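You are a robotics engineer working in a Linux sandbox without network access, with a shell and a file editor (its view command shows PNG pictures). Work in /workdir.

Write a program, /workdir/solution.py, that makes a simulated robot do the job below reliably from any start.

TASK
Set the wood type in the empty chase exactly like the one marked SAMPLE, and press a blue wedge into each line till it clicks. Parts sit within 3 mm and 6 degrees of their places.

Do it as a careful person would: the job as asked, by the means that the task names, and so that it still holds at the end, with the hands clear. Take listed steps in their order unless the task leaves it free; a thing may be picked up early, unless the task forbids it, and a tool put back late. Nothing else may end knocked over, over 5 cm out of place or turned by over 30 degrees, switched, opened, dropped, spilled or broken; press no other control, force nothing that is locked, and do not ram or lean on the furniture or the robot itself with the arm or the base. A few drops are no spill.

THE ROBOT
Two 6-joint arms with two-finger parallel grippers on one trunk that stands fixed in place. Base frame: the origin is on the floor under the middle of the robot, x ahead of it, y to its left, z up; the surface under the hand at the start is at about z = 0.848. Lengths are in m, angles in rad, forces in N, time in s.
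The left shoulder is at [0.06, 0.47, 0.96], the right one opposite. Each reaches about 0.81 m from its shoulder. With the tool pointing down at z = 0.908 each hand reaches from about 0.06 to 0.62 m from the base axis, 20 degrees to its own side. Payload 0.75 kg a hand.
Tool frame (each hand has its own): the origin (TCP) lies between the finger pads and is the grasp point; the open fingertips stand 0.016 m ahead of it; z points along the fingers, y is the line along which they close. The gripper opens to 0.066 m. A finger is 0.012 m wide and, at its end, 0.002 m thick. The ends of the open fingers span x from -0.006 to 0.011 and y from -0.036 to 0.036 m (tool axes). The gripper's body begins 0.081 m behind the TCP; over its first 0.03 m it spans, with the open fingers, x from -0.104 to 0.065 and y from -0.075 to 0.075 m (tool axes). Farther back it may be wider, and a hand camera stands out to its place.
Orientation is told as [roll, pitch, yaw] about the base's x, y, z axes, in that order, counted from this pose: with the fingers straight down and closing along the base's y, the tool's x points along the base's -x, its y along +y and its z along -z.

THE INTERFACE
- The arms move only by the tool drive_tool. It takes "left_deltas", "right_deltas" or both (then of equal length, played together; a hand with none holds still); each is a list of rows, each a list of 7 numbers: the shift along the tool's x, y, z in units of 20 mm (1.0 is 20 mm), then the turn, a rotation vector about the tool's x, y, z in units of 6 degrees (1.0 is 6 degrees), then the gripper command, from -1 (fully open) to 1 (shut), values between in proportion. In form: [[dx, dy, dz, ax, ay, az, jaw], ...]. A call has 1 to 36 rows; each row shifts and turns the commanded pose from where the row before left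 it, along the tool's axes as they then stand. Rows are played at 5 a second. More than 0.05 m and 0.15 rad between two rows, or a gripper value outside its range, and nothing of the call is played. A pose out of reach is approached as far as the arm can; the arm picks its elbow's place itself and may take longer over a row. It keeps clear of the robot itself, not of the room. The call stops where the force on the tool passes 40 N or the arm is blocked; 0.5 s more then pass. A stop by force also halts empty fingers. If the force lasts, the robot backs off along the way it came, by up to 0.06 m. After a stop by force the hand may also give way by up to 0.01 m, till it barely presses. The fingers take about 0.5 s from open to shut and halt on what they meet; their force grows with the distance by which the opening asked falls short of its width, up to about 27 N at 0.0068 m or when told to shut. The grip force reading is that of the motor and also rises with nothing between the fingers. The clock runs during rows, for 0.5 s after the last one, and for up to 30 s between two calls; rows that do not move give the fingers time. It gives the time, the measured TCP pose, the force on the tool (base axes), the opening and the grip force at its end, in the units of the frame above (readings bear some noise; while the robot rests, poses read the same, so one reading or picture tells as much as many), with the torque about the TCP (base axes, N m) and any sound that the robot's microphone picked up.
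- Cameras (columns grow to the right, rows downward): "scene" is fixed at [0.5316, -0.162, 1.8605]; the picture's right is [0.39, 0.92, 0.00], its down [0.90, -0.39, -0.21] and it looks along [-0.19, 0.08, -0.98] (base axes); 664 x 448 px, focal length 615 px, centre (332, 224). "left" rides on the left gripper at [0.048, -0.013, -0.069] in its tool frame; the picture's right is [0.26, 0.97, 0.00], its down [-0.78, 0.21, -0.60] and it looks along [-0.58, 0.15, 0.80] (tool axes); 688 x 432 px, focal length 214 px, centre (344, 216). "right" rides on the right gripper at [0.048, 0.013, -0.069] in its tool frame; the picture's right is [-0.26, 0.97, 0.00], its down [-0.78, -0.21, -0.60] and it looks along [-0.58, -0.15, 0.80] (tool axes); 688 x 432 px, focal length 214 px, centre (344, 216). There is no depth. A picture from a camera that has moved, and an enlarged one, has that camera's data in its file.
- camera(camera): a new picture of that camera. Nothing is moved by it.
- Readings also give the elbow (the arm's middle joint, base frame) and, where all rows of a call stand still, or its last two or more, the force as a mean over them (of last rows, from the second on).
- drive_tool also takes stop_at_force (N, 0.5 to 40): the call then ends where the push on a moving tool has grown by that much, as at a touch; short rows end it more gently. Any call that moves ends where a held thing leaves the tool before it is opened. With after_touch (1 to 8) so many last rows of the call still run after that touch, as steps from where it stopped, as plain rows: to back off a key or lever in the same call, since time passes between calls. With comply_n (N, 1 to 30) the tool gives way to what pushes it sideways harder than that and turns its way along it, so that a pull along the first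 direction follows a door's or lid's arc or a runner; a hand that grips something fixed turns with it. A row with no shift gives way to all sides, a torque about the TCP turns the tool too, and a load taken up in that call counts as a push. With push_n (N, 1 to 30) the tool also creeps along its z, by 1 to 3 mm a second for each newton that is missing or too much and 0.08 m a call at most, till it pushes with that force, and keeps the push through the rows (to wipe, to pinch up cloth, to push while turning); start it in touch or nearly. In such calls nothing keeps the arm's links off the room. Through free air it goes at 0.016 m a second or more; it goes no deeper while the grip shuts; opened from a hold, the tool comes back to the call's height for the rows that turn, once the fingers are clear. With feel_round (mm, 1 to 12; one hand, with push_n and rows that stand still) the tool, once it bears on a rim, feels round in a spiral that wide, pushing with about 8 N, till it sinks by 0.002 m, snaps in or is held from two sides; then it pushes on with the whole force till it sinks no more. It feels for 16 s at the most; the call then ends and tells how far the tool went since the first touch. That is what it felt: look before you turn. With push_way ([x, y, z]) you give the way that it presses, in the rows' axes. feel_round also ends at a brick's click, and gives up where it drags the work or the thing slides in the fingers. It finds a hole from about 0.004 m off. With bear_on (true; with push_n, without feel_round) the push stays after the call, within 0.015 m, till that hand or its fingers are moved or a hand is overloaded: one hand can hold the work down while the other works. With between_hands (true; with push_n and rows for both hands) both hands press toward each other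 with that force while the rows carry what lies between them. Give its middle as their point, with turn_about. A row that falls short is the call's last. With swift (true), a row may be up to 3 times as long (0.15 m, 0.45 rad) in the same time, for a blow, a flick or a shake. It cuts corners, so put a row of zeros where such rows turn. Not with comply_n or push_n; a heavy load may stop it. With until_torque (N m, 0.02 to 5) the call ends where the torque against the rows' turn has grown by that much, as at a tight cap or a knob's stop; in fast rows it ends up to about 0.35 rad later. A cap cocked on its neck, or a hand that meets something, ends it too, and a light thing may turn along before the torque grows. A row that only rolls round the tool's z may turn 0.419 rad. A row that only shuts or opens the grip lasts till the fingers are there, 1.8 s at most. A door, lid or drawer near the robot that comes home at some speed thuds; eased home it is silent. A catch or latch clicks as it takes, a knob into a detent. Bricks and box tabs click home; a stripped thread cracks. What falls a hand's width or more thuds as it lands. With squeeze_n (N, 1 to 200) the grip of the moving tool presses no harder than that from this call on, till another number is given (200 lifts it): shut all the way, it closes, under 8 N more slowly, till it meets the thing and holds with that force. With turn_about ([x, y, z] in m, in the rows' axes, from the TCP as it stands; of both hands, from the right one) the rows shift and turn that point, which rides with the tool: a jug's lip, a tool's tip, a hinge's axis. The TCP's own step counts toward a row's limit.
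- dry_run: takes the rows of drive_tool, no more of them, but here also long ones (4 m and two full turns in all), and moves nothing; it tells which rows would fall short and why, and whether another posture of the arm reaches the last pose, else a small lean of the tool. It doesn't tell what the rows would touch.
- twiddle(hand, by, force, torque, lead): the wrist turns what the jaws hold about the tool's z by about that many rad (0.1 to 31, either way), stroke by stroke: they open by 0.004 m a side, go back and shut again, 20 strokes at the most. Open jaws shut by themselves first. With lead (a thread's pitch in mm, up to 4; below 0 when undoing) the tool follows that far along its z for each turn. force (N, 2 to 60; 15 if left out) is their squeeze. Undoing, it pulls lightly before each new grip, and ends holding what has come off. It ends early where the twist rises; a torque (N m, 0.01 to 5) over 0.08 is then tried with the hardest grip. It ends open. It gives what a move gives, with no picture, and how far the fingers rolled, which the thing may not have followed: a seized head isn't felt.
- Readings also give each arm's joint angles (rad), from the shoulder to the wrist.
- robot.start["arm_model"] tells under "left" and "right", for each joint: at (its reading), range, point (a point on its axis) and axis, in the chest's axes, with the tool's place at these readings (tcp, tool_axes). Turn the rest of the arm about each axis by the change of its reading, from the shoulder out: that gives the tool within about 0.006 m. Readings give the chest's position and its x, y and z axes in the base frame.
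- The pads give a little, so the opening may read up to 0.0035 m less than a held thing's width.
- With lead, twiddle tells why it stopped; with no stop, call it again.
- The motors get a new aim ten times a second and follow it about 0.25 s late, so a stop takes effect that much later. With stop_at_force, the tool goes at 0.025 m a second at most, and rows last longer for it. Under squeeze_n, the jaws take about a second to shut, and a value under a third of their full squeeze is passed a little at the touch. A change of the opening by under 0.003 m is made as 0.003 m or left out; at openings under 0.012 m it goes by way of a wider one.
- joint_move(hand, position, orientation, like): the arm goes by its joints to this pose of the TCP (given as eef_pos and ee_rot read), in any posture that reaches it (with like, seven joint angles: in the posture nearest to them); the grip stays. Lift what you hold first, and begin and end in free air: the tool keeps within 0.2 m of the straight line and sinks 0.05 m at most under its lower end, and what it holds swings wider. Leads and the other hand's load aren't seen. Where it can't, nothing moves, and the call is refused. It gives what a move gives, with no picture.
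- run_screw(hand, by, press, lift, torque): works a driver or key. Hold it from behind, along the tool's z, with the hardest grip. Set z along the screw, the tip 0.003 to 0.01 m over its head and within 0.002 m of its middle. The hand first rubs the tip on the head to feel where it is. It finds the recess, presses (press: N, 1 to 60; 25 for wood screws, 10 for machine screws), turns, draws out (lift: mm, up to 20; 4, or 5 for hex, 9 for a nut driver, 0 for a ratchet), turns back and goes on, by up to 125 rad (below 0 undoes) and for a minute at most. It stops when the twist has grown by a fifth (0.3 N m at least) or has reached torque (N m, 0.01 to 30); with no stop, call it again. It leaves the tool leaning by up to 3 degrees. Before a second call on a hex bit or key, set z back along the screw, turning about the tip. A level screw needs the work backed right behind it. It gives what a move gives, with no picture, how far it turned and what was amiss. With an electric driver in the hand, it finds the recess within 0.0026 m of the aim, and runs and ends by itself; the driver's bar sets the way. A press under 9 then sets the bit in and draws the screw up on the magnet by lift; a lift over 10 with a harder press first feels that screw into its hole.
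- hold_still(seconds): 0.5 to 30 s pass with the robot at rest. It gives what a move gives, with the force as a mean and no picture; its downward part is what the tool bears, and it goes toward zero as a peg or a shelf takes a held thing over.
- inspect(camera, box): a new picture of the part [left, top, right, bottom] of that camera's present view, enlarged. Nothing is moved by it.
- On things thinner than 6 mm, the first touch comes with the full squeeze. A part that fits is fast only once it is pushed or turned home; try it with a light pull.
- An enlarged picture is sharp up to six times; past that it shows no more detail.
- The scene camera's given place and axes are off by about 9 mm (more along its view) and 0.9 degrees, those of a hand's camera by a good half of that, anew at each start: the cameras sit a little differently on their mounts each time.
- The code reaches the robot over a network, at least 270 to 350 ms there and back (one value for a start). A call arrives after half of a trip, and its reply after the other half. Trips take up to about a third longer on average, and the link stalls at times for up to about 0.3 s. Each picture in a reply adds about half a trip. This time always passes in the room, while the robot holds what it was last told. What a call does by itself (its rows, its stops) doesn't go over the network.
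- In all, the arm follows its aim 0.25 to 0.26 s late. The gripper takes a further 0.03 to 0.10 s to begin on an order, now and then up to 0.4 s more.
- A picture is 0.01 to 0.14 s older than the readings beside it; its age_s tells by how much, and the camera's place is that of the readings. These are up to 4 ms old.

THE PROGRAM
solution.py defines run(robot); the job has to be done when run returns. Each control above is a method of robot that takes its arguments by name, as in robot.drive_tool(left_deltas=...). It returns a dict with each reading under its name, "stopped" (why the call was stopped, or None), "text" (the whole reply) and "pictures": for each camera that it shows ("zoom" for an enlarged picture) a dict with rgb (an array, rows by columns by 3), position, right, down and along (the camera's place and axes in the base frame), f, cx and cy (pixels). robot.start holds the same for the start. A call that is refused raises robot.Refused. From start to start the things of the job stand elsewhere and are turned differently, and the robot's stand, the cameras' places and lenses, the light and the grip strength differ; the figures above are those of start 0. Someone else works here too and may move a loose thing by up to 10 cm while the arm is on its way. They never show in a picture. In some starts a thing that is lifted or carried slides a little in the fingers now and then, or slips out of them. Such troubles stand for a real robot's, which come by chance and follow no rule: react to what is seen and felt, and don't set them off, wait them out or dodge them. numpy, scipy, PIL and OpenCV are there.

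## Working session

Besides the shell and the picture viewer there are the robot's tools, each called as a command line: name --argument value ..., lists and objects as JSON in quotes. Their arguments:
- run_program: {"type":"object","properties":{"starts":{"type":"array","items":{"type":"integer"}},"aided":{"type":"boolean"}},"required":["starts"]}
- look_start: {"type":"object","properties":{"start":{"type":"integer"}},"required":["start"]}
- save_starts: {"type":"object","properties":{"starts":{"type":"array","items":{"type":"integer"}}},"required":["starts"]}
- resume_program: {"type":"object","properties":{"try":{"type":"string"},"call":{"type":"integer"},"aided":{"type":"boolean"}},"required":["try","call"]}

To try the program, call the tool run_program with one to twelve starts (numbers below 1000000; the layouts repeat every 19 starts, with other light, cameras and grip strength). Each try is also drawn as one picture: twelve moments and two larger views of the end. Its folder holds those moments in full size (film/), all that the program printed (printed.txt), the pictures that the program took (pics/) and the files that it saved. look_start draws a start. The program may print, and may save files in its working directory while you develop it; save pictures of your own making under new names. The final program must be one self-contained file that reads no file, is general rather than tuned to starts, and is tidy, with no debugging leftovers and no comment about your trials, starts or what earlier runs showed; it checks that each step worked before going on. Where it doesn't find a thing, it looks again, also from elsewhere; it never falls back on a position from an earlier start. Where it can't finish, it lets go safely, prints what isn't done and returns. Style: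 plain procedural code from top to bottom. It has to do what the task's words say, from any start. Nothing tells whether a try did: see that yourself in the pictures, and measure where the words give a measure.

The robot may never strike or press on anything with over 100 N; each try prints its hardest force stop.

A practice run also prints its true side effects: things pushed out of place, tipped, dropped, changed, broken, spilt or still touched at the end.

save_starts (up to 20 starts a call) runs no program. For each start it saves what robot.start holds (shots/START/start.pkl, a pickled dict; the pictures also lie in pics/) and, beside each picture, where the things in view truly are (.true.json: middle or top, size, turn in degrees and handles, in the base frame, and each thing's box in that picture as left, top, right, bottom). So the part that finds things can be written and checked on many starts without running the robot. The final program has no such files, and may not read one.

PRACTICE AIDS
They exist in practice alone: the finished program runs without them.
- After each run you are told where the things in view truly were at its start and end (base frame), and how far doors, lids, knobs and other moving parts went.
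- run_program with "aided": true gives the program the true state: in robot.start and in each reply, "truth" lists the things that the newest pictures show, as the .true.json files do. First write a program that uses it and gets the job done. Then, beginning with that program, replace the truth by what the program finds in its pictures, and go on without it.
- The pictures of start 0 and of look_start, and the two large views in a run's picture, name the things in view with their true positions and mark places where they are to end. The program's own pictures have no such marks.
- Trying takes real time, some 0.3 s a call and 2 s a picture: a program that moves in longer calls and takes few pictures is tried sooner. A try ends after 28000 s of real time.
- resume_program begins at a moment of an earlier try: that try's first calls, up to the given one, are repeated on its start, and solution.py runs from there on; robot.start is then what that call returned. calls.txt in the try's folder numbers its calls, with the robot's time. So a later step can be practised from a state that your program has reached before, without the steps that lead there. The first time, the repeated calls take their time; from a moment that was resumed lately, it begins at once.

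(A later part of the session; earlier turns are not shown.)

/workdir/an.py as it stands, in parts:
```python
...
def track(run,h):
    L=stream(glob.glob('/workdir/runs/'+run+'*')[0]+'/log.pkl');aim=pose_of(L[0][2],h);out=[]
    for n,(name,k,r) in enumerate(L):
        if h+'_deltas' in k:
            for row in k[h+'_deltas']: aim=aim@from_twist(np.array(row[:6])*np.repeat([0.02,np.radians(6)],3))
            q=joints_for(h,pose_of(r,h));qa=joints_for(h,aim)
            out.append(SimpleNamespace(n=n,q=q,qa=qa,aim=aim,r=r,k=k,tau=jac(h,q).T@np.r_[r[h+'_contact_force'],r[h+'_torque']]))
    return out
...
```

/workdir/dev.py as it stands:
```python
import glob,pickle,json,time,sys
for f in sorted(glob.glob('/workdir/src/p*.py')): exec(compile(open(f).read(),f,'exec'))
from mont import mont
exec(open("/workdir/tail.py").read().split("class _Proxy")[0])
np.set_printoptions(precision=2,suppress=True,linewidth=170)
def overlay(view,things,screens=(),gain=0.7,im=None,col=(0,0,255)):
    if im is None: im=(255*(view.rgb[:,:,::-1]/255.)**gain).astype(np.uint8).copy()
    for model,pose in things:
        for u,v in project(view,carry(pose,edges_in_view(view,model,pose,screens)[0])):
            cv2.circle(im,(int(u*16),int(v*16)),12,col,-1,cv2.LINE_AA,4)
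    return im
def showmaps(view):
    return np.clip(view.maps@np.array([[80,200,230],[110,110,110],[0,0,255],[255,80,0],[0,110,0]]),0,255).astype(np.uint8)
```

```bash
cd /workdir && cat src/p3_arm.py src/p4_work.py
```

```text
# ---------------------------------------------------------------- the arms

def new_arm(start, hand):
    """What is known of an arm: its aim, its friction, its camera's mount and its reading errors."""
    aim = frame(Rotation.from_euler("xyz", start[hand + "_ee_rot"]).as_matrix() @ DOWN, start[hand + "_eef_pos"])
    doubt = spread_of(0.008, 0.008, 0.008, 0.015, 0.015, 0.015, 0.014, 0.014, 0.012, 0.015,
                      0.003, 0.003, 0.003, 0.04, 0.04, 0.04)
    return SimpleNamespace(aim=aim, opening=0.066, mount=inverse(aim) @ view_of(start["pictures"][hand]).pose,
                           lag=np.zeros((6, 10)), lag_doubt=np.tile(np.eye(10), (6, 1, 1)),
                           errors=np.zeros(16), doubt=doubt, drift=0.004 * doubt, calibrated=False, load=None, grasp=None)


def read_joints(job, hand):
    rotation = Rotation.from_euler("xyz", job.reading[hand + "_ee_rot"]).as_matrix() @ DOWN
    return joints_for(hand, frame(rotation, job.reading[hand + "_eef_pos"]))


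def true_tool(hand, errors, q):
    """The tool pose for read joints, given the errors of the joints, the scene frame and the tool."""
    return shift(*errors[6:9]) @ turn("z", errors[9]) @ forward(hand, q + errors[:6]) @ from_twist(errors[10:])


def joints_to_read(job, hand, tools):
    errors = job.arms[hand].errors
    scene = shift(*errors[6:9]) @ turn("z", errors[9])
    return joints_for(hand, inverse(scene) @ tools @ inverse(from_twist(errors[10:]))) - errors[:6]


def tool_now(job, hand):
    return true_tool(hand, job.arms[hand].errors, read_joints(job, hand))


def play(job, hand, aims):
    """Send a series of aims to an arm, listening for a click and minding its load."""
    arm, rows = job.arms[hand], []
    for aim in aims:
        twist = to_twist(inverse(arm.aim) @ aim)
        count = int(max(np.linalg.norm(twist[:3]) / 0.045, np.linalg.norm(twist[3:]) / 0.14)) + 1
        for part in [arm.aim @ from_twist(twist * k / count) for k in range(1, count + 1)]:
            row = to_twist(inverse(arm.aim) @ part) / np.repeat([0.02, np.radians(6)], 3)
            rows.append([float(value) for value in row] + [float(1 - arm.opening / 0.033)])
            arm.aim = part
    for first in range(0, len(rows), 36):
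        job.reading = job.robot.drive_tool(**{hand + "_deltas": rows[first:first + 36]})
        job.clicked |= "click" in job.reading["text"] or "snap" in job.reading["text"]
        if job.reading["stopped"]:
            arm.aim = forward(hand, read_joints(job, hand))
        dropped = arm.load is not None and job.reading[hand + "_width"] < 0.006
        if dropped:
            arm.load = None
        require(not dropped, "a part slipped out of the fingers")
        require(not job.reading["stopped"], job.reading["stopped"])


def set_jaws(job, hand, opening):
    job.arms[hand].opening = opening
    play(job, hand, [job.arms[hand].aim] * 2)
    return job.reading[hand + "_width"]


def lag_of(job, hand, q, way):
    """How far each joint stays behind its aim when it goes that way, and the terms this is learnt from."""
    reach = np.linalg.norm((forward(hand, q)[:3, 3] - shoulder(hand))[:2]) - 0.5
    posture = 0.008 * (q - [0.0, 0.5, 1.3, 0.0, 1.1, 0.0])
    terms = np.array([[0.008, 0.05 * reach, 0.004 * sign, 0.02 * sign * reach, *posture] for sign in way])
    return way * FRICTION + np.sum(terms * job.arms[hand].lag, axis=1), terms


def learn_lag(arm, terms, way, short):
    for j in np.flatnonzero(way):
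        spread = arm.lag_doubt[j] @ terms[j]
        gain = spread / (terms[j] @ spread + 0.004 ** 2)
        arm.lag[j] += gain * np.clip(short[j], -0.02, 0.02)
        arm.lag_doubt[j] -= np.outer(gain, spread)
        arm.lag_doubt[j, 0, 0] += 0.02


def move(job, hand, goals, step=0.03, press=None):
    """Go through tool poses on straight lines, leading each joint by its lag.

    A move that may touch something is given press, the force with which it is to bear down.
    After any other, what is left over corrects the lag.
    """
    arm, q = job.arms[hand], read_joints(job, hand)
    aim = np.clip(joints_for(hand, arm.aim), *np.sort([q + lag_of(job, hand, q, np.full(6, sign))[0] for sign in (-1, 1)], axis=0))
    way, start, aims = np.zeros(6), tool_now(job, hand), []
    for goal in goals:
        first, last = joints_to_read(job, hand, start), joints_to_read(job, hand, goal)
        levers = np.array([forward(hand, last)[2, 3] - forward(hand, last + nudge)[2, 3] for nudge in 1e-5 * np.eye(6)]) / 1e-5
        count = int(max(np.linalg.norm(goal[:3, 3] - start[:3, 3]) / step, np.abs(last - first).max() / (4 * max(step, 0.008)))) + 1
        for share in np.arange(1, count + 1) / count:
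            tool = true_tool(hand, arm.errors, first + share * (last - first))
            tool[:3, 3] = start[:3, 3] + share * (goal[:3, 3] - start[:3, 3])
            target = joints_to_read(job, hand, tool) + (press or 0.0) * levers / STIFFNESS
            moving = np.abs(target - q) > 0.001
            way[moving], q[moving] = np.sign(target - q)[moving], target[moving]
            aim[way != 0] = (q + lag_of(job, hand, q, way)[0])[way != 0]
            aim[2] = max(aim[2], 0.42)
            aims.append(forward(hand, aim))
        start = goal
    play(job, hand, aims + aims[-1:])
    if press is None and q[2] > 0.45:
        learn_lag(arm, lag_of(job, hand, q, way)[1], way, q - read_joints(job, hand))


def settle(job, hand, goal, within=0.0015, tries=4):
    """Repeat small corrections till the fingertips are at the goal."""
    for attempt in range(tries + 1):
        miss = to_twist(inverse(goal @ shift(*PAD)) @ tool_now(job, hand) @ shift(*PAD))
        if attempt == tries or (np.linalg.norm(miss[:3]) < within and np.linalg.norm(miss[3:]) < 9 * within):
            break
        move(job, hand, [goal], 0.01)
    require(np.linalg.norm(miss[:3]) < 0.005, "the hand did not get to its place")


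def raised(pose, height):
    return shift(0, 0, height) @ pose


def tool_over(point, heading, tilt):
    """The tool with its pads at a point, its camera toward heading and its fingers tilted that way."""
    return shift(*point) @ turn("z", heading + np.pi) @ frame(DOWN) @ turn("y", tilt) @ shift(*-PAD)


def travel(job, hand, goals):
    """Go up, across above everything that stands in the work area, and down to the goal."""
    here, level = tool_now(job, hand), job.table + 0.075
    way = [raised(pose, max(0.0, level - pose[2, 3])) for pose in (here, goals[0])]
    move(job, hand, way + goals)


def park(job, hand):
    point, heading = ((0.30, 0.58, 1.02), -1.57) if hand == "left" else ((0.12, -0.22, 1.02), 2.2)
    goal = tool_over(point, heading, 0.0)
    if np.linalg.norm(goal[:3, 3] - tool_now(job, hand)[:3, 3]) > 0.04:
        move(job, hand, [raised(tool_now(job, hand), max(0.0, 0.97 - tool_now(job, hand)[2, 3])), goal], 0.04)


def hand_view(job, hand, point=None, span=None):
    tool = tool_now(job, hand)
    camera = tool @ job.arms[hand].mount
    view = take_view(job, hand, camera, point, span)
    view.pose, view.tool, view.opening = camera, tool, job.reading[hand + "_width"]
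    return view


def fit_mount(views, mount):
    """The camera's pose on the hand from pictures of the fingertips, and the share of outline found."""
    offsets = np.stack(np.meshgrid(*[np.arange(-0.018, 0.0181, 0.0012)] * 3), axis=-1).reshape(-1, 3)
    score = -20 * np.sum(offsets ** 2, axis=1)
    for view in views:
        view.pose = mount
        points, ways = finger_model(view.opening).transpose(1, 0, 2)
        across = unit(project(view, points + 1e-4 * ways) - project(view, points))[:, ::-1] * [-1, 1]
        light = cv2.GaussianBlur(np.minimum(view.tones.max(axis=2), 10), (0, 0), 2.5)
        pixels = project(view, points - offsets[:, None])
        score += np.tanh(sample(light, pixels - 5 * across) - sample(light, pixels + 5 * across)).mean(axis=(1, 2))
    fitted = shift(*offsets[score.argmax()]) @ mount
    stiffness = np.linalg.inv(spread_of(0.006, 0.006, 0.006, 0.003, 0.003, 0.003))
    for reach in (8, 6, 4, 3, 2):
        gaps, found = [], []
        for view in views:
            view.pose = fitted
            points, ways = finger_model(view.opening).transpose(1, 0, 2)
            pixels, across, clear = find_edges(view, points, ways, reach)
            moved = [carry(fitted @ from_twist(-nudge) @ inverse(fitted), points)
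                     for nudge in np.vstack([np.zeros(6), 1e-5 * np.eye(6)])]
            gaps.append(np.sum((project(view, moved) - pixels) * across, axis=2))
            found.append(clear)
        step, share = robust_step(np.hstack(gaps), np.hstack(found), reach, stiffness, to_twist(inverse(mount) @ fitted))
        fitted = fitted @ from_twist(step)
    return fitted, share


def calibrate(job, hand):
    """Find where the hand's camera sits by looking at the fingertips over the table."""
    views = []
    for k in range(6):
        job.arms[hand].opening = (0.064, 0.046)[k % 2]
        move(job, hand, [tool_over((0.42, SIDE[hand] * (0.38 - 0.05 * k), 1.03), -SIDE[hand] * np.pi / 2, 0.3)], 0.04)
        set_jaws(job, hand, job.arms[hand].opening)
        views.append(hand_view(job, hand, carry(tool_now(job, hand), [0.003, 0, 0]), 0.09))
        if k > 0:
            mount, share = fit_mount(views[-2:], job.arms[hand].mount)
            note("mount", hand, to_twist(inverse(job.arms[hand].mount) @ mount) * 1e3, share)
            if share > 0.7:
                job.arms[hand].mount, job.arms[hand].calibrated = mount, True
                break
    require(job.arms[hand].calibrated, "a hand camera does not show its fingertips")


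def apparent_doubt(job, hand, pose):
    """How a thing's apparent pose depends on the arm's errors, and the covariance of that pose."""
    arm, q = job.arms[hand], read_joints(job, hand)
    believed = inverse(pose) @ true_tool(hand, arm.errors, q)
    slopes = np.array([to_twist(believed @ inverse(true_tool(hand, arm.errors + nudge, q)) @ pose)
                       for nudge in 1e-5 * np.eye(len(arm.errors))]).T / 1e-5
    return slopes, slopes @ arm.doubt @ slopes.T + spread_of(0.0015, 0.0015, 0.0015, 0.012, 0.012, 0.02)


def sight(job, hand, model, pose, beside):
    """Measure a thing's pose with the hand's camera and learn the arm's errors from it.

    While those are little known, the things beside it help.
    """
    arm = job.arms[hand]
    slopes, doubt = apparent_doubt(job, hand, pose)
    blur = np.sqrt(np.trace(doubt[:3, :3]) / 3)
    view = hand_view(job, hand, carry(pose, [0, 0, model.size[2] / 2]), model.size.max() + 0.03 + 10 * blur)
    beside = [thing for thing in beside if distance(thing[1], pose) < 0.13]
    held = [(arm.load, view.tool @ inverse(arm.grasp))] if arm.load else []
    rough = blur > 0.006 and model is not job.frame
    seen = fit_colours(view, pose, doubt, [(model, pose)] + (beside if rough else []), held)
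    screens = held + [(other, seen @ inverse(pose) @ place) for other, place in beside]
    if rough:
        fit = likeness(view, model, seen, screens)
        doubt = doubt + spread_of(0.002, 0.002, 0.003, 0.03, 0.03, 0.01)
    else:
        seen, fit = locate(view, model, [pose, seen], doubt, screens)
    note("sight", hand, model.size[0] * 1e3, "blur", blur * 1e3, to_twist(inverse(pose) @ seen) * 1e3, fit, view=(view, model, seen, screens))
    found = fit > 0.77 and (rough or model is job.frame or is_there(job, view, model, seen, screens))
    if not found:
        arm.doubt = arm.doubt + 30 * arm.drift
    require(found, "a thing is not where it was last seen")
    gain = arm.doubt @ slopes.T @ np.linalg.inv(doubt)
    arm.errors += gain @ to_twist(inverse(pose) @ seen)
    arm.doubt = arm.doubt - gain @ slopes @ arm.doubt + arm.drift
    return tool_now(job, hand) @ inverse(view.tool) @ seen


def sight_held(job, hand):
    """Measure how the load sits in the fingers. False if the picture doesn't tell."""
    arm = job.arms[hand]
    model, middle = arm.load, np.array([0, 0, arm.load.size[2] / 2])
    pad = arm.grasp @ shift(*PAD)
    closing = np.round(pad[:3, 1])
    pad[:3, :3] = cv2.Rodrigues(np.cross(pad[:3, 1], closing))[0] @ pad[:3, :3]
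    pad[:3, 3] -= closing * np.dot(closing, pad[:3, 3] - middle)
    pose = tool_now(job, hand) @ shift(*PAD) @ inverse(pad)
    view = hand_view(job, hand, carry(pose, middle), 0.07)
    slopes = np.array([to_twist(pad @ from_twist(nudge) @ inverse(pad)) for nudge in 1e-5 * np.eye(6)]).T / 1e-5
    fits = []
    for slack in (1, 3):
        doubt = slopes @ spread_of(0.002 * slack, 0.0004, 0.002 * slack, 0.005, 0.04 * slack ** 2, 0.008) @ slopes.T
        fits.append(locate(view, model, [pose, fit_colours(view, pose, doubt, [(model, pose)])], doubt))
    seen, fit = fits[int(fits[1][1] > fits[0][1] + 0.06)]
    note("held", hand, model.size[0] * 1e3, to_twist(inverse(pad) @ inverse(pose) @ seen @ pad) * 1e3, fits[0][1], fit, view=(view, model, seen, ()))
    if fit > 0.72:
        arm.grasp = inverse(seen) @ view.tool
    return fit > 0.72


# ---------------------------------------------------------------- planning

def strain(job, hand, tools):
    """How unwelcome tool poses are to an arm; infinite where it can't take them."""
    q = joints_to_read(job, hand, tools)
    cost = 2 * ramp(q[..., 2], 0.95, 0.5) ** 2 + ramp(np.abs(q[..., 5]), 2.7, 2.95) ** 2
    able = (q[..., 2] > 0.5) & (np.abs(q[..., 5]) < 2.95) & (q[..., 1] < 1.17) & (q[..., 4] < 2.1) & (q[..., 4] > 0.3)
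    lowest = (tools[..., 2, :3] @ HAND_CORNERS.T).min(axis=-1) + tools[..., 2, 3]
    return np.where(able & (lowest > job.table + 0.033), cost, np.inf)


def grasps_of(model):
    """Ways to hold an upright part by its top: tool poses in its frame, their widths and costs."""
    choices = [(quarter, tilt) for quarter in range(4) for tilt in np.radians(np.arange(-30, 46, 5))]
    tools = np.array([tool_over((0, 0, model.size[2] - 0.004), quarter * np.pi / 2, tilt) for quarter, tilt in choices])
    quarters, tilts = np.array(choices).T
    return tools, np.where(quarters % 2, model.size[0], BODY), ((tilts - 0.26) / 0.35) ** 2 + 0.3 * (quarters % 2)


def crowding(tools, widths, others):
    """How nearly the open fingers would meet other parts; infinite where they would."""
    tip = np.array([(x, side * out, z) for side in (-1, 1)
                    for x, out, z in ((0, 0.001, 0.014), (0.01, 0.001, 0.014), (-0.003, 0.007, 0.002), (0.013, 0.007, 0.002))])
    tips = tip + np.sign(tip) * [0, 1, 0] * (widths[:, None, None] / 2 + 0.007)
    points = tips @ np.swapaxes(tools[..., :3, :3], -1, -2) + tools[..., None, :3, 3]
    room = np.full(tools.shape[:-2], 1.0)
    for model, pose in others:
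        outside = np.abs(carry(inverse(pose), points) - [0, 0, model.size[2] / 2]) - model.size / 2
        room = np.minimum(room, outside.max(axis=-1).min(axis=-1))
    return np.where(room > -0.002, 4 * ramp(room, 0.008, -0.002) ** 2, np.inf)


def plan_move(job, model, pose, goals, goal_costs, others, across_only):
    """The cheapest way to take a part to one of the goals: (cost, hand, grasp, width, goal)."""
    tools, widths, costs = grasps_of(model)
    if across_only:
        costs = np.where(np.abs(tools[:, 1, 1]) > 0.9, costs + (tools[:, 0, 0] > 0), np.inf)
    costs = costs + crowding(pose @ tools, widths, others)
    plans = []
    for hand in SIDE:
        total = costs + strain(job, hand, pose @ tools) + strain(job, hand, goals[:, None] @ tools) + goal_costs[:, None]
        g, k = np.unravel_index(total.argmin(), total.shape)
        plans.append((total[g, k], hand, tools[k], widths[k], goals[g]))
    return min(plans, key=lambda plan: plan[0])


def tray_spots(job):
    yaws = [turn("z", yaw) for yaw in job.upright + np.radians(np.arange(0, 360, 15))]
    return (np.array([shift(*point) for point in job.floor])[:, None] @ yaws).reshape(-1, 4, 4)


def plan_relay(job, model, goal):
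    """Poses on the tray, with what it would cost to set the part from each of them."""
    spots = tray_spots(job)
    tools, _, costs = grasps_of(model)
    costs = np.where(np.abs(tools[:, 1, 1]) > 0.9, costs + (tools[:, 0, 0] > 0), np.inf)
    onward = np.full(len(spots), np.inf)
    for hand in SIDE:
        there = costs + strain(job, hand, goal @ tools)
        able = np.isfinite(there)
        if able.any():
            onward = np.minimum(onward, (there[able] + strain(job, hand, spots[:, None] @ tools[able])).min(axis=1))
    return spots, onward


def room_cost(job, spots, others):
    if not others:
        return np.zeros(len(spots))
    distance = np.linalg.norm(spots[:, None, :2, 3] - [pose[:2, 3] for _, pose in others], axis=2).min(axis=1)
    askew = np.abs(np.sin(2 * (np.arctan2(spots[:, 1, 0], spots[:, 0, 0]) - job.upright)))
    distance = distance - 0.006 * askew
    return np.where(distance > 0.047, ramp(distance, 0.058, 0.047) ** 2, np.inf)


def plan_step(job, slot):
    """The next move toward filling a slot: (part, plan, whether it ends in the chase)."""
    goal, steps = job.chase @ slot.place, []
    spots, onward = plan_relay(job, slot.model, goal)
    spots, onward = spots[np.isfinite(onward)], onward[np.isfinite(onward)]
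    for part in job.loose:
        if part[0] is not slot.model:
            continue
        others = [other for other in job.loose if other is not part]
        plan = plan_move(job, *part, goal[None], np.zeros(1), others, True)
        steps.append((plan[0], part, plan, True))
        if plan[0] < 1.5 or not len(spots):
            continue
        plan = plan_move(job, *part, spots, onward + room_cost(job, spots, others), others, False)
        steps.append((plan[0] + 1.0, part, plan, False))
        ideal = plan_move(job, *part, spots, onward, others, False)
        if ideal[0] + 3 < plan[0] and others:
            blocker = min(others, key=lambda other: np.linalg.norm(other[1][:2, 3] - ideal[4][:2, 3]))
            rest = [other for other in job.loose if other is not blocker]
            away = np.array([frame(blocker[1][:3, :3], point) for point in job.floor])
            plan = plan_move(job, *blocker, away, room_cost(job, away, job.loose + [(None, ideal[4])]), rest, False)
            steps.append((ideal[0] + 4.0 if np.isfinite(plan[0]) else np.inf, blocker, plan, False))
    best = min(steps, key=lambda step: step[0], default=(np.inf,))
    require(np.isfinite(best[0]), "the next part is out of sight or out of reach")
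    return best[1:]


def plan_put_back(job, hand):
    """A free spot on the tray for the part that a hand is left holding."""
    spots = tray_spots(job)
    costs = room_cost(job, spots, job.loose) + strain(job, hand, spots @ job.arms[hand].grasp)
    require(np.isfinite(costs.min()), "there is no place to put a part down")
    return spots[costs.argmin()]


def plan_press(job, slot):
    """The hand that is to press a wedge, and its pose in the chase's frame."""
    tools, _, costs = grasps_of(slot.model)
    for tool in tools:
        corner = FINGERTIP - [0.004 * np.sign(np.round(tool[2, 0], 2)), 0, 0]
        tool[:3, 3] += [0, 0, WEDGE_HEIGHT] - carry(tool, corner)
    tools = slot.place @ tools
    totals = {hand: costs + strain(job, hand, job.chase @ tools) for hand in SIDE}
    hand = min(SIDE, key=lambda hand: totals[hand].min())
    require(np.isfinite(totals[hand].min()), "a wedge is out of reach")
    return hand, tools[totals[hand].argmin()]
```

```bash
cd /workdir && cat src/p5_hand.py tail.py build.sh res.sh ed.py nt.sh sm.py
```

```text
# ---------------------------------------------------------------- handling the parts

def approach(job, hand, model, pose, tool, beside):
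    """Come down over a thing, looking at it, to a little above a tool pose in its frame. Gives its pose."""
    for attempt in range(4):
        blur = np.sqrt(np.trace(apparent_doubt(job, hand, tool_now(job, hand))[1][:3, :3]) / 3)
        (move if attempt else travel)(job, hand, [raised(pose @ tool, 0.034 if blur < 0.008 else 0.12)])
        seen = sight(job, hand, model, pose, beside)
        if blur < 0.006:
            break
    require(blur < 0.006, "the hand's place stays unclear")
    return seen


def let_go(job, hand):
    job.arms[hand].load = None
    set_jaws(job, hand, min(job.reading[hand + "_width"] + 0.013, 0.066))
    move(job, hand, [raised(tool_now(job, hand), 0.035)], 0.012)


def pick(job, hand, part, grasp, width):
    """Take a loose part and measure how it sits in the fingers."""
    arm, others = job.arms[hand], [other for other in job.loose if other is not part]
    arm.opening = width + 0.015
    seen = approach(job, hand, *part, grasp, others + parts_set(job, job.chase))
    goal = seen @ grasp
    settle(job, hand, raised(goal, 0.018), 0.002)
    move(job, hand, [goal], 0.008)
    settle(job, hand, goal, 0.0018, 3)
    note("at grasp", to_twist(inverse(goal) @ tool_now(job, hand)) * 1e3)
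    arm.grasp, job.loose = inverse(seen) @ tool_now(job, hand), others
    gripped = -0.004 < set_jaws(job, hand, 0.0) - width < 0.002
    note("shut", job.reading[hand + "_width"] * 1e3, width * 1e3, job.reading[hand + "_gripper_force"])
    if not gripped:
        let_go(job, hand)
    require(gripped, "the fingers missed a part")
    arm.load = part[0]
    move(job, hand, [raised(goal, 0.04)], 0.015)
    sight_held(job, hand)


def put_down(job, hand, spot):
    """Lower the load onto a spot till it bears, and release it."""
    arm = job.arms[hand]
    travel(job, hand, [raised(spot @ arm.grasp, 0.035)])
    sight_held(job, hand)
    goal = spot @ arm.grasp
    move(job, hand, [raised(goal, 0.008)], 0.01)
    for depth in (0.003, 0.007, 0.011):
        move(job, hand, [raised(goal, -depth)], 0.005, press=0.0)
        note("put", depth * 1e3, to_twist(inverse(spot) @ tool_now(job, hand) @ inverse(arm.grasp)) * 1e3, job.reading[hand + "_contact_force"])
        height = tool_now(job, hand)[2, 3] - goal[2, 3]
        if height > 0.002 - depth:
            break
    require(height < 0.014, "something lies where a part was to be put")
    job.last_put = spot
    let_go(job, hand)


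def seat(job, hand, slot, chase):
    """Tip the load in against one wall of its line, level it, close it up and lower it. True if it went in."""
    arm, place = job.arms[hand], chase @ slot.place
    wall = np.sign(carry(inverse(place), shoulder(hand))[1])
    edge = shift(0, wall * BODY / 2, 0)

    def at(along, across, height, roll=0.0):
        tipped = edge @ turn("x", -wall * roll) @ inverse(edge)
        return place @ shift(slot.way * along, wall * across, height) @ tipped @ arm.grasp

    def offset():
        note("seat", to_twist(inverse(place) @ tool_now(job, hand) @ inverse(arm.grasp)) * 1e3 * [slot.way, wall, 1, 1, 1, 1], job.reading[hand + "_contact_force"])
        return (inverse(place) @ tool_now(job, hand) @ inverse(arm.grasp))[:3, 3] * [slot.way, wall, 1]

    entry, lead = (0.0, 0.0) if slot.model.colour == BLUE else (0.008, 0.003)
    move(job, hand, [at(0.008, -0.003, 0.014, 0.14)], 0.008)
    settle(job, hand, at(entry, -0.003, 0.014, 0.14))
    move(job, hand, [at(entry, -0.003, 0.002, 0.14)], 0.003, press=0.0)
    move(job, hand, [at(entry, -0.002, 0.001, 0.14), at(entry, 0.002, 0.001, 0.13)], 0.002, press=0.0)
    move(job, hand, [at(entry, 0.002, 0.001, 0.1), at(entry, 0.0005, 0.001)], 0.002, press=0.0)
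    _, across, height = offset()
    if height > 0.006 or abs(across) > 0.003:
        return False
    move(job, hand, [at(-lead, 0.0, 0.0015), at(-lead, 0.0, -0.002)], 0.003, press=0.0)
    for more in (0.003, 0.006):
        along, _, height = offset()
        if along < 0.001 and height < 0.002:
            break
        move(job, hand, [at(-lead - more * (along > 0.001), 0.0, -0.002 - more * (height > 0.002))], 0.003, press=0.0)
    return True


def set_part(job, hand, slot):
    """Carry the load to the chase and leave it in its slot."""
    arm = job.arms[hand]
    entry = slot.place @ shift(slot.way * 0.008, 0, 0)
    for _ in range(3):
        chase = approach(job, hand, job.frame, job.chase, entry @ arm.grasp, parts_set(job, job.chase))
        require(sight_held(job, hand) and np.isfinite(strain(job, hand, chase @ entry @ arm.grasp)), "a part sits badly in the fingers")
        slot.filled = seat(job, hand, slot, chase)
        if slot.filled:
            break
        note("RETRY")
        move(job, hand, [raised(tool_now(job, hand), 0.03)], 0.008)
    require(slot.filled, "a part did not go into its line")
    job.last_put = job.chase @ slot.place
    let_go(job, hand)


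def press_wedge(job, slot):
    """Press on a wedge with the shut fingertips, harder and harder, till it clicks."""
    hand, tool = plan_press(job, slot)
    job.arms[hand].opening = 0.04
    goal = approach(job, hand, job.frame, job.chase, tool, parts_set(job, job.chase)) @ tool
    set_jaws(job, hand, 0.0)
    settle(job, hand, raised(goal, 0.008))
    for force in range(0, 30, 2):
        move(job, hand, [raised(goal, -0.001)], 0.003, press=force)
        miss = carry(tool_now(job, hand), FINGERTIP) - carry(goal, FINGERTIP)
        note("press", force, miss * 1e3, job.reading[hand + "_contact_force"])
        if job.clicked or np.linalg.norm(miss) > 0.008 or np.linalg.norm(job.reading[hand + "_contact_force"]) > 36:
            break
    move(job, hand, [raised(tool_now(job, hand), 0.03)], 0.008)
    require(job.clicked, "a wedge did not click")


def take_step(job, slot):
    """Do the next thing that brings a slot nearer to being done."""
    for hand in SIDE:
        if job.arms[hand].load:
            return put_down(job, hand, plan_put_back(job, hand))
    if slot.filled:
        return press_wedge(job, slot)
    part, (cost, hand, grasp, width, goal), final = plan_step(job, slot)
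    note("STEP", hand, part[0].size[0] * 1e3, part[1][:2, 3] * 1e3, goal[:2, 3] * 1e3, "cost", cost, "tilt", np.degrees(np.arcsin(grasp[2, 0])), final)
    pick(job, hand, part, grasp, width)
    return set_part(job, hand, slot) if final else put_down(job, hand, goal)


def open_slots(job):
    """The slots that still need work: all the type first, then the wedges."""
    return ([slot for line in job.lines for slot in line[:-1] if not slot.filled]
            + [line[-1] for line in job.lines if not line[-1].locked])


def run(robot):
    job = SimpleNamespace(robot=robot, reading=robot.start, clicked=False, frame=chase_model(), table=0.85,
                          lines=[], loose=[], last_put=np.eye(4), setbacks=0,
                          scene_pose=view_of(robot.start["pictures"]["scene"]).pose,
                          arms={hand: new_arm(robot.start, hand) for hand in SIDE})
    job = restore(job)
    for _ in range(120):
        slot, job.clicked = None, False
        try:
            for hand in SIDE:
                if not job.arms[hand].calibrated:
                    calibrate(job, hand)
                park(job, hand)
            if not job.lines:
                read_sample(job)
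            checkpoint(job)
            survey(job)
            if not open_slots(job):
                note("DONE")
                break
            slot = open_slots(job)[0]
            take_step(job, slot)
            job.setbacks *= not slot.filled
        except (RuntimeError, robot.Refused) as trouble:
            note("SETBACK", str(trouble)[:80])
            job.setbacks += 1
        if job.clicked and slot and slot.filled and slot.model.colour == BLUE:
            slot.locked = True
        if job.setbacks > 4:
            break


# ---- development harness
import pickle as _pk, time as _time, traceback as _tb
_N=[0]
def _fmt(a):
    if isinstance(a,np.ndarray): return '['+' '.join('%.1f'%x for x in a.ravel())+']'
    if isinstance(a,(float,np.floating)): return '%.2f'%a
    if isinstance(a,(list,tuple)): return '('+' '.join(_fmt(x) for x in a)+')'
    return str(a)
def note(*a,view=None):
    print('#%d'%_N[0],*[_fmt(x) for x in a],flush=True,file=_N[2] if _N[2:] else None)
    if view is not None and _N[1:]:
        v,m,p,s=view
        _pk.dump((_N[0],a[0],v.pose,v.tool,v.opening,m if m.colour!=DARK else None,p,[(x.corners,y) for x,y in s]),_N[1]);_N[1].flush()
_RESUME=None
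def checkpoint(job):
    d=dict(vars(job));r=d.pop('robot');d['pics']={c:dict(p,rgb=np.zeros(p['rgb'].shape[:2]+(0,))) for c,p in r.start['pictures'].items()}
    import zlib;open('job%d.z'%_N[0],'wb').write(zlib.compress(_pk.dumps(d)))
def restore(job):
    if _RESUME is None: return job
    import zlib,base64
    d=_pk.loads(zlib.decompress(base64.b85decode(_RESUME)));job.robot.start=dict(job.robot.start,pictures=d.pop('pics'))
    vars(job).update(d);return job
class _Proxy:
    def __init__(s,r):
        s.r=r;s.start=r.start;s.Refused=r.Refused;s.f=open('log.pkl','wb');s.dump('start',{},r.start);_N.append(open('fits.pkl','wb'));_N.append(open('notes.txt','w'))
    def dump(s,n,k,r):
        r=dict(r);r['pictures']={c:{a:b for a,b in p.items() if a!='rgb'} for c,p in r.get('pictures',{}).items()}
        _pk.dump((n,k,r),s.f);s.f.flush()
    def __getattr__(s,n):
        def f(**k):
            _N[0]+=1
            r=getattr(s.r,n)(**k);s.dump(n,k,r)
            if n not in('camera','inspect'):
                odd=[l for l in r['text'].split('\n') if not l.startswith(('t:','left_','right_','chest','left joints allow','right joints allow')) and 'stops so far' not in l and l.strip()]
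                if odd or r['stopped']: note('!!',r['stopped'],odd)
            return r
        return f
_run=run
def run(robot):
    try: _run(_Proxy(robot))
    finally: note('cpu',_time.process_time())
#!/bin/bash
cd /workdir; cat src/p*.py $1 tail.py > solution.py; python3 -m py_compile solution.py
#!/bin/bash
# res.sh RUN N [extra.py]: build a version that resumes from the checkpoint taken after call N
cd /workdir; ./build.sh $3; python3 -c "
import base64;open('solution.py','a').write('_RESUME=%r\n'%base64.b85encode(open('runs/$1/job$2.z','rb').read()))"
import glob
def rep(old,new,count=1):
    hits=[f for f in sorted(glob.glob('/workdir/src/p*.py')) if old in open(f).read()]
    assert len(hits)==1,('hits',hits,old[:80])
    s=open(hits[0]).read(); assert count==0 or s.count(old)==count,(s.count(old),old[:80])
    open(hits[0],'w').write(s.replace(old,new))
def redef(name,new):
    import re
    for f in sorted(glob.glob('/workdir/src/p*.py')):
        s=open(f).read();m=re.search(r'^def '+name+r'\(.*?(?=^\S|\Z)',s[:],re.S|re.M) if False else None
        i=s.find('\ndef '+name+'(')
        if i<0: continue
        j=s.find('\n\n\n',i+1)
        j=len(s) if j<0 else j+3
        open(f,'w').write(s[:i+1]+(new.strip('\n')+'\n\n\n' if new.strip() else '')+s[j:]);return
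    raise KeyError(name)
#!/bin/bash
awk -v a=$2 -v b=$3 '{n=substr($1,2)+0; if(n>=a&&n<=b)print}' /workdir/runs/$1*/notes.txt | sed 's/ None//' | cut -c1-170
import sys,glob,re,numpy as np
np.set_printoptions(precision=1,suppress=True,linewidth=170)
S={}
for f in sorted(glob.glob('/workdir/runs/'+sys.argv[1]+'*/notes.txt')):
    L=open(f).read().split('\n');print('==',f.split('/')[3],'steps',sum('STEP' in l for l in L),'snap at',[' '.join(L[i+1].split()[1:3]+L[i+1].split()[-1:]) for i,l in enumerate(L) if 'snap' in l],L[-2])
    for l in L:
        w=l.split()
        if len(w)<2: continue
        m=re.search(r'\[(.*?)\]',l)
        if m and w[1] in('seat','check','at','put','held','press'): S.setdefault(w[1],[]).append([float(x) for x in m.group(1).split()])
        bad=w[1] in('sight','held') and float(w[-1])<0.79
        if w[1]=='held' and (np.abs(S['held'][-1][:3]).max()>3.5 or abs(S['held'][-1][4])>100): bad=True
        if bad or (w[1]=='!!' and 'snap' not in l) or w[1].isupper() and w[1] not in('STEP','RESULT'): print('  ',l[:220 if w[1]=='!!' else 130])
if len(sys.argv)>2:
  for k,v in S.items():
    v=np.array(v);print(k.ljust(7),len(v),'mean',v.mean(0)[:3],'sd',v.std(0),'min',v.min(0)[:3],'max',v.max(0)[:3])
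```

```bash
cd /workdir && cat an.py showfit.py; ./nt.sh 013_start7 60 130; sed -n 80,105p runs/013_start7/calls.txt | cut -c1-200; ls runs/013_start7 runs/013_start7/pics | head -80
```

```text
import sys
exec(open('/workdir/showfit.py').read().split("if __name__")[0])
def jac(hand,q):
    T=forward(hand,q);J=[]
    for d in 1e-6*np.eye(6):
        t=to_twist(inverse(T)@forward(hand,q+d))/1e-6;J.append(np.r_[T[:3,:3]@t[:3],T[:3,:3]@t[3:]])
    return np.array(J).T
def pose_of(r,h): return frame(Rotation.from_euler("xyz", r[h+"_ee_rot"]).as_matrix()@DOWN,r[h+"_eef_pos"])
def track(run,h):
    L=stream(glob.glob('/workdir/runs/'+run+'*')[0]+'/log.pkl');aim=pose_of(L[0][2],h);out=[]
    for n,(name,k,r) in enumerate(L):
        if h+'_deltas' in k:
            for row in k[h+'_deltas']: aim=aim@from_twist(np.array(row[:6])*np.repeat([0.02,np.radians(6)],3))
            q=joints_for(h,pose_of(r,h));qa=joints_for(h,aim)
            out.append(SimpleNamespace(n=n,q=q,qa=qa,aim=aim,r=r,k=k,tau=jac(h,q).T@np.r_[r[h+'_contact_force'],r[h+'_torque']]))
    return out
class Fake:
    """scene camera replayed from the stored pictures of one stretch of calls without motion"""
    def __init__(s,run,n=None):
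        run=glob.glob('/workdir/runs/'+run)[0];L=stream(run+'/log.pkl')
        sc=[k for k,r in enumerate(L) if r[1].get('camera')=='scene']
        n=sc[0] if n is None else min(sc,key=lambda k:abs(k-n))
        while n-1 in sc: n-=1
        ks=[]
        while n in sc: ks.append(n);n+=1
        s.views=sorted([load_view(run,k) for k in ks],key=lambda v:v.f)
        s.start=L[0][2];s.p=s.start['pictures']['scene'];s.p['rgb']=cv2.imread(run+'/pics/000_scene.png')[:,:,::-1];s.last=[]
    def inspect(s,camera,box):
        _N[0]+=1
        H,W=s.p['rgb'].shape[:2];z=W/(box[2]-box[0]);p=dict(s.p);p['f']*=z;p['cx']=(p['cx']-box[0])*z;p['cy']=(p['cy']-box[1])*z
        im=np.zeros((H,W,3),np.uint8)
        for v in sorted(s.views,key=lambda v:min(v.f,p['f']*0.97)-1e-3*v.f):
            k=p['f']/v.f;M=np.array([[k,0,p['cx']-.5-k*v.centre[0]],[0,k,p['cy']-.5-k*v.centre[1]]])
            src=v.rgb if k>0.8 else cv2.GaussianBlur(v.rgb,(0,0),0.5/k)
            m=cv2.warpAffine(np.ones(v.rgb.shape[:2],np.float32),M,(W,H))>0.99
            im[m]=cv2.warpAffine(src,M,(W,H),flags=cv2.INTER_CUBIC,borderMode=cv2.BORDER_REPLICATE)[m]
        p['rgb']=im;s.last.append(p);return {'pictures':{'zoom':p,'scene':p}}
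    def camera(s,camera): return s.inspect(camera,[0,0,*s.p['rgb'].shape[1::-1]])
exec(open('/workdir/dev.py').read())
import os
_M={}
def stream(fn):
    out=[]
    with open(fn,'rb') as f:
        while True:
            try: out.append(pickle.load(f))
            except Exception: return out
def load_view(run,n):
    if run not in _M:
        calls=[k for k,r in enumerate(stream(run+'/log.pkl')) if r[0] in('camera','inspect')]
        files=sorted((f for f in glob.glob(run+'/pics/*.png') if not os.path.basename(f).startswith('000')),key=lambda f:int(os.path.basename(f).split('_')[0]))
        _M[run]=dict(zip(calls[::-1],files[::-1]))
    fn=_M[run][n]
    j=json.load(open(fn[:-4]+'.json'));j=dict(j);j['rgb']=cv2.imread(fn)[:,:,::-1].copy()
    return view_of(j)
def fit_view(run,rec):
    n,tag,pose,tool,opening,m,p,s=rec
    v=load_view(run,n);v.pose,v.tool,v.opening=pose,tool,opening
    return v,(m or CH),p,[(SimpleNamespace(corners=c),q) for c,q in s]
CH=chase_model()
if __name__=='__main__':
    run=glob.glob('/workdir/runs/'+sys.argv[1]+'*')[0];ns=[int(a) for a in sys.argv[2:]]
    ims=[]
    recs={r[0]:r for r in stream(run+'/fits.pkl')}
    os.system('rm -f /workdir/v/f.png');pc=[k for k,r in enumerate(stream(run+'/log.pkl')) if r[0] in('camera','inspect')]
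    for n in ns:
        n=min(pc,key=lambda k:abs(k-n))
        if n in recs:
            v,m,p,s=fit_view(run,recs[n]);im=overlay(v,[(m,p)],s)
        else: im=overlay(load_view(run,n),[])
        im=cv2.resize(im,(688,432));cv2.putText(im,str(n),(5,22),0,0.8,(255,255,0),2);ims.append(im)
    c=1 if len(ims)==1 else 2 if len(ims)<=4 else 3
    while len(ims)%c: ims.append(ims[0]*0)
    out=np.vstack([np.hstack(ims[i:i+c]) for i in range(0,len(ims),c)])
    if c==3: out=cv2.resize(out,None,fx=0.7,fy=0.7,interpolation=cv2.INTER_AREA)
    cv2.imwrite('/workdir/v/f.png',out)
#60 identify 28.48 [503.0 -3.6 872.2] -88.29 [92.9 72.8]
#61 identify 30.99 [496.4 211.4 872.2] -88.41 [90.8 44.2]
#62 identify 26.55 [334.9 -8.6 872.2] -88.31 [90.0 66.6]
#62 survey 19 missing 0
#62 STEP left 27.05 [499.7 103.9] [329.6 99.7] cost 0.42 tilt 15.00 False
#64 sight left 27.05 blur 16.39 [-2.6 1.1 1.8 22.0 -65.2 8.2] 0.96
#66 sight left 27.05 blur 3.81 [-1.7 4.1 -4.9 -25.5 -2.6 18.4] 0.98
#69 at grasp [0.6 -0.9 -1.0 6.4 3.3 2.9]
#70 shut 28.90 30.00 32.80
#72 held left 27.05 [-1.0 0.2 1.0 -1.1 32.8 1.1] 0.92 0.92
#74 held left 27.05 [-0.1 0.2 0.1 -1.4 2.1 -0.1] 0.95 0.95
#76 put 3.00 [0.6 -0.3 -0.1 6.0 -4.4 1.5] (1.90 -1.30 5.20)
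#81 chase [396.8 -199.5 868.2] -92.94 0.98
#83 identify 27.05 [330.0 98.4 872.2] -87.54 [92.4 69.5]
#83 survey 19 missing 0
#83 STEP right 27.05 [330.0 98.4] [445.5 -264.2] cost 0.22 tilt 20.00 True
#85 sight right 27.05 blur 15.36 [-10.5 3.9 -9.6 -62.6 -43.1 83.7] 0.97
#87 sight right 27.05 blur 3.43 [-0.4 -1.0 -1.5 34.8 -7.4 26.0] 0.98
#94 at grasp [1.6 1.1 -0.8 -7.9 9.4 4.3]
#95 shut 29.10 30.00 33.00
#97 held right 27.05 [4.0 -0.2 7.6 0.2 456.1 -0.2] 0.33 0.42
#99 sight right 179.10 blur 4.67 [3.0 -7.0 -4.1 19.3 -5.2 29.9] 0.89
#100 held right 27.05 [9.5 0.5 0.4 -3.0 -13.3 20.4] 0.64 0.64
#100 SETBACK a part sits badly in the fingers
#103 chase [396.8 -199.5 868.2] -92.94 0.98
#104 DOUBT 28.82 0.35 0.41
#104 DOUBT 23.18 0.37 0.40
#104 DOUBT 16.00 0.38 0.41
#104 DOUBT 25.04 0.32 0.39
#104 DOUBT 19.26 0.36 0.38
#104 DOUBT 19.26 0.36 0.40
#104 DOUBT 30.99 0.33 0.48
#104 DOUBT 30.99 0.34 0.42
#104 DOUBT 23.18 0.34 0.41
#104 DOUBT 16.00 0.35 0.42
#104 DOUBT 28.82 0.37 0.41
#104 DOUBT 23.87 0.35 0.38
#104 DOUBT 23.87 0.34 0.41
#104 DOUBT 13.46 0.42 0.42
#104 DOUBT 16.00 0.31 0.36
#104 DOUBT 28.48 0.32 0.46
#104 DOUBT 30.99 0.34 0.49
#104 DOUBT 26.55 0.52 0.53
#105 identify 28.82 [373.9 79.2 872.2] -87.53 [91.0 52.0]
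#106 identify 23.18 [429.9 81.4 872.2] -87.71 [92.5 46.1]
#107 identify 19.26 [371.7 132.9 872.2] -87.60 [87.8 14.1]
#108 identify 25.04 [427.7 135.2 872.2] -87.75 [94.4 73.8]
#109 identify 16.00 [375.8 25.0 872.2] -87.72 [90.5 -70.2]
#110 identify 19.26 [432.2 27.6 872.2] -87.65 [96.1 9.7]
#111 identify 16.00 [488.2 29.6 872.2] -87.65 [91.7 -64.4]
#112 identify 30.99 [483.4 137.4 872.2] -87.67 [98.1 45.0]
#113 identify 30.99 [315.6 130.7 872.2] -87.58 [91.6 42.9]
#114 identify 28.82 [425.4 189.3 872.2] -87.55 [93.7 57.5]
#115 identify 13.46 [378.4 -28.7 872.2] 92.27 [94.8 -2.5]
#116 identify 23.87 [369.4 186.8 872.2] -87.47 [96.7 53.1]
#117 identify 23.87 [434.4 -26.3 872.2] -87.73 [95.5 57.8]
#118 identify 23.18 [316.4 -1.6 872.2] -109.49 [86.3 41.3]
#119 identify 26.55 [322.4 -31.8 872.2] -89.23 [87.6 63.3]
#120 identify 30.99 [481.2 191.2 872.2] -87.74 [91.7 44.0]
#121 identify 16.00 [313.6 184.2 872.2] -87.57 [93.6 -73.2]
#122 identify 28.48 [490.3 -24.1 872.2] -87.56 [98.2 75.7]
#122 survey 18 missing 0
#124 held right 27.05 [9.6 0.0 0.3 -2.5 -7.2 19.8] 0.64 0.64
#126 put 3.00 [-0.3 1.3 -2.7 3.0 3.0 -2.5] (2.20 5.10 6.10)
#127 put 7.00 [-1.3 0.4 -7.3 3.2 1.1 3.4] (2.10 1.50 4.40)
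#128 put 11.00 [-1.0 0.0 -11.0 4.8 5.2 -1.4] (4.40 8.20 6.10)
80 106.1 s camera
81 106.7 s inspect
82 107.3 s inspect
83 108.1 s inspect
84 114.2 s drive_tool
85 114.7 s camera
86 116.6 s drive_tool
87 117.0 s inspect
88 119.6 s drive_tool
89 121.3 s drive_tool
90 122.7 s drive_tool
91 124.6 s drive_tool
92 125.9 s drive_tool
93 127.3 s drive_tool
94 128.6 s drive_tool
95 130.1 s drive_tool
96 132.7 s drive_tool
97 133.1 s inspect
98 137.9 s drive_tool
99 138.4 s camera
100 139.1 s inspect
101 142.7 s drive_tool
102 143.1 s camera
103 143.7 s inspect
104 144.3 s inspect
105 145.2 s inspect
runs/013_start7:
calls.txt
film
film.png
fits.pkl
job101.z
job131.z
job145.z
job159.z
job173.z
job40.z
job79.z
log.pkl
notes.txt
pics
printed.txt
solution.py

runs/013_start7/pics:
000_left.json
000_left.png
000_right.json
000_right.png
000_scene.json
000_scene.png
004_zoom.json
004_zoom.png
007_zoom.json
007_zoom.png
013_zoom.json
013_zoom.png
016_zoom.json
016_zoom.png
019_scene.json
019_scene.png
020_zoom.json
020_zoom.png
021_zoom.json
021_zoom.png
022_zoom.json
022_zoom.png
023_zoom.json
023_zoom.png
024_zoom.json
024_zoom.png
025_zoom.json
025_zoom.png
026_zoom.json
026_zoom.png
027_zoom.json
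027_zoom.png
029_zoom.json
029_zoom.png
030_zoom.json
030_zoom.png
031_zoom.json
031_zoom.png
032_zoom.json
032_zoom.png
033_zoom.json
033_zoom.png
034_zoom.json
034_zoom.png
035_zoom.json
035_zoom.png
036_zoom.json
036_zoom.png
038_zoom.json
038_zoom.png
039_zoom.json
039_zoom.png
040_zoom.json
040_zoom.png
041_zoom.json
041_zoom.png
042_zoom.json
042_zoom.png
043_zoom.json
043_zoom.png
044_zoom.json
```

```bash
cd /workdir && cat > /tmp/a.py <<'E'
exec(open('/workdir/an.py').read())
np.set_printoptions(precision=1,suppress=True,linewidth=170)
for t in track('013_start7','right'):
    if 84<=t.n<=99:
        print(t.n,'%.1f'%t.r['t'],len(t.k['right_deltas']),np.array(t.r['right_eef_pos'])*1e3,t.aim[:3,3]*1e3,np.degrees(t.r['right_ee_rot']),t.r['right_contact_force'],t.r['right_width'],(t.qa-t.q)*1e3)
E
python3 /tmp/a.py; cat runs/013_start7/printed.txt | tail -30 | cut -c1-400; python3 showfit.py 013_start7 85 87 97 100
```

```text
84 114.2 20 [314.5  60.6 934.2] [315.5  61.8 932.2] [ -6.6   7.5 -89.4] [-13.8, -25.7, -5.1] 0.046 [ -1.5  17.3 -26.7   3.3   9.8   8.3]
86 116.6 4 [323.3  78.4 879.5] [320.8  70.6 841.9] [ -7.    9.5 -85.7] [-10.4, -21.3, 19.1] 0.045 [ -2.9  21.2  81.8   0.1 -41.7 -16.8]
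88 119.6 7 [336.  102.  893.4] [335.3 104.7 916.7] [  0.7  16.2 -82. ] [8.5, 14.5, -1.9] 0.046 [  3.3 -43.4  13.9  -0.7 -10.4  -3.3]
89 121.3 3 [337.  101.5 900.8] [338.6 102.8 923.9] [  0.4  17.3 -82.1] [11.8, 21.9, 0.5] 0.046 [ -2.7 -39.7   7.2   4.7  -5.7  -0.3]
90 122.7 2 [337.1 101.5 905.1] [338.9 103.4 930.9] [  0.2  17.4 -82.5] [7.0, 14.8, -1.5] 0.046 [ -1.9 -44.5   8.9   3.  -10.1   3.8]
91 124.6 5 [337.9 104.1 894.9] [335.2 105.1 908.8] [  0.8  18.1 -82.2] [12.5, 22.5, 3.0] 0.046 [  3.7 -46.3  48.6   3.9 -28.2  -8.6]
92 125.9 2 [337.9 104.1 894.5] [335.3 105.3 907.8] [  0.8  18.1 -82.1] [14.1, 22.3, 1.8] 0.046 [  3.9 -48.9  56.2   3.3 -35.5  -8.8]
93 127.3 2 [337.3 102.7 884.1] [336.6 104.8 906.9] [  0.8  17.7 -81.9] [17.9, 30.2, 1.2] 0.046 [  2.9 -44.4  16.8  -0.8  -9.1  -0.4]
94 128.6 2 [337.6 103.2 888. ] [336.7 105.2 911.5] [  0.9  18.  -82.4] [14.7, 25.8, 0.1] 0.046 [  2.8 -36.4  -1.8  -0.4   5.7   0.1]
95 130.1 2 [337.1 103.1 888.5] [336.7 105.2 911.5] [  0.9  17.9 -82.4] [6.7, 11.7, -0.4] 0.0291 [  1.6 -37.7   3.1   1.9   0.   -2.2]
96 132.7 8 [328.3  75.9 882. ] [322.6  73.4 860.8] [ -5.3   9.3 -84.1] [-9.0, -20.6, 8.6] 0.0294 [  4.7  12.2  45.9   4.6 -20.9  -2.8]
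98 137.9 18 [ 453.3 -249.6  925. ] [ 455.2 -251.9  919.3] [  0.6  18.6 -88.2] [3.4, 1.8, 5.3] 0.0289 [ -1.7  15.3  -6.  -12.8   0.7   5.9]
```

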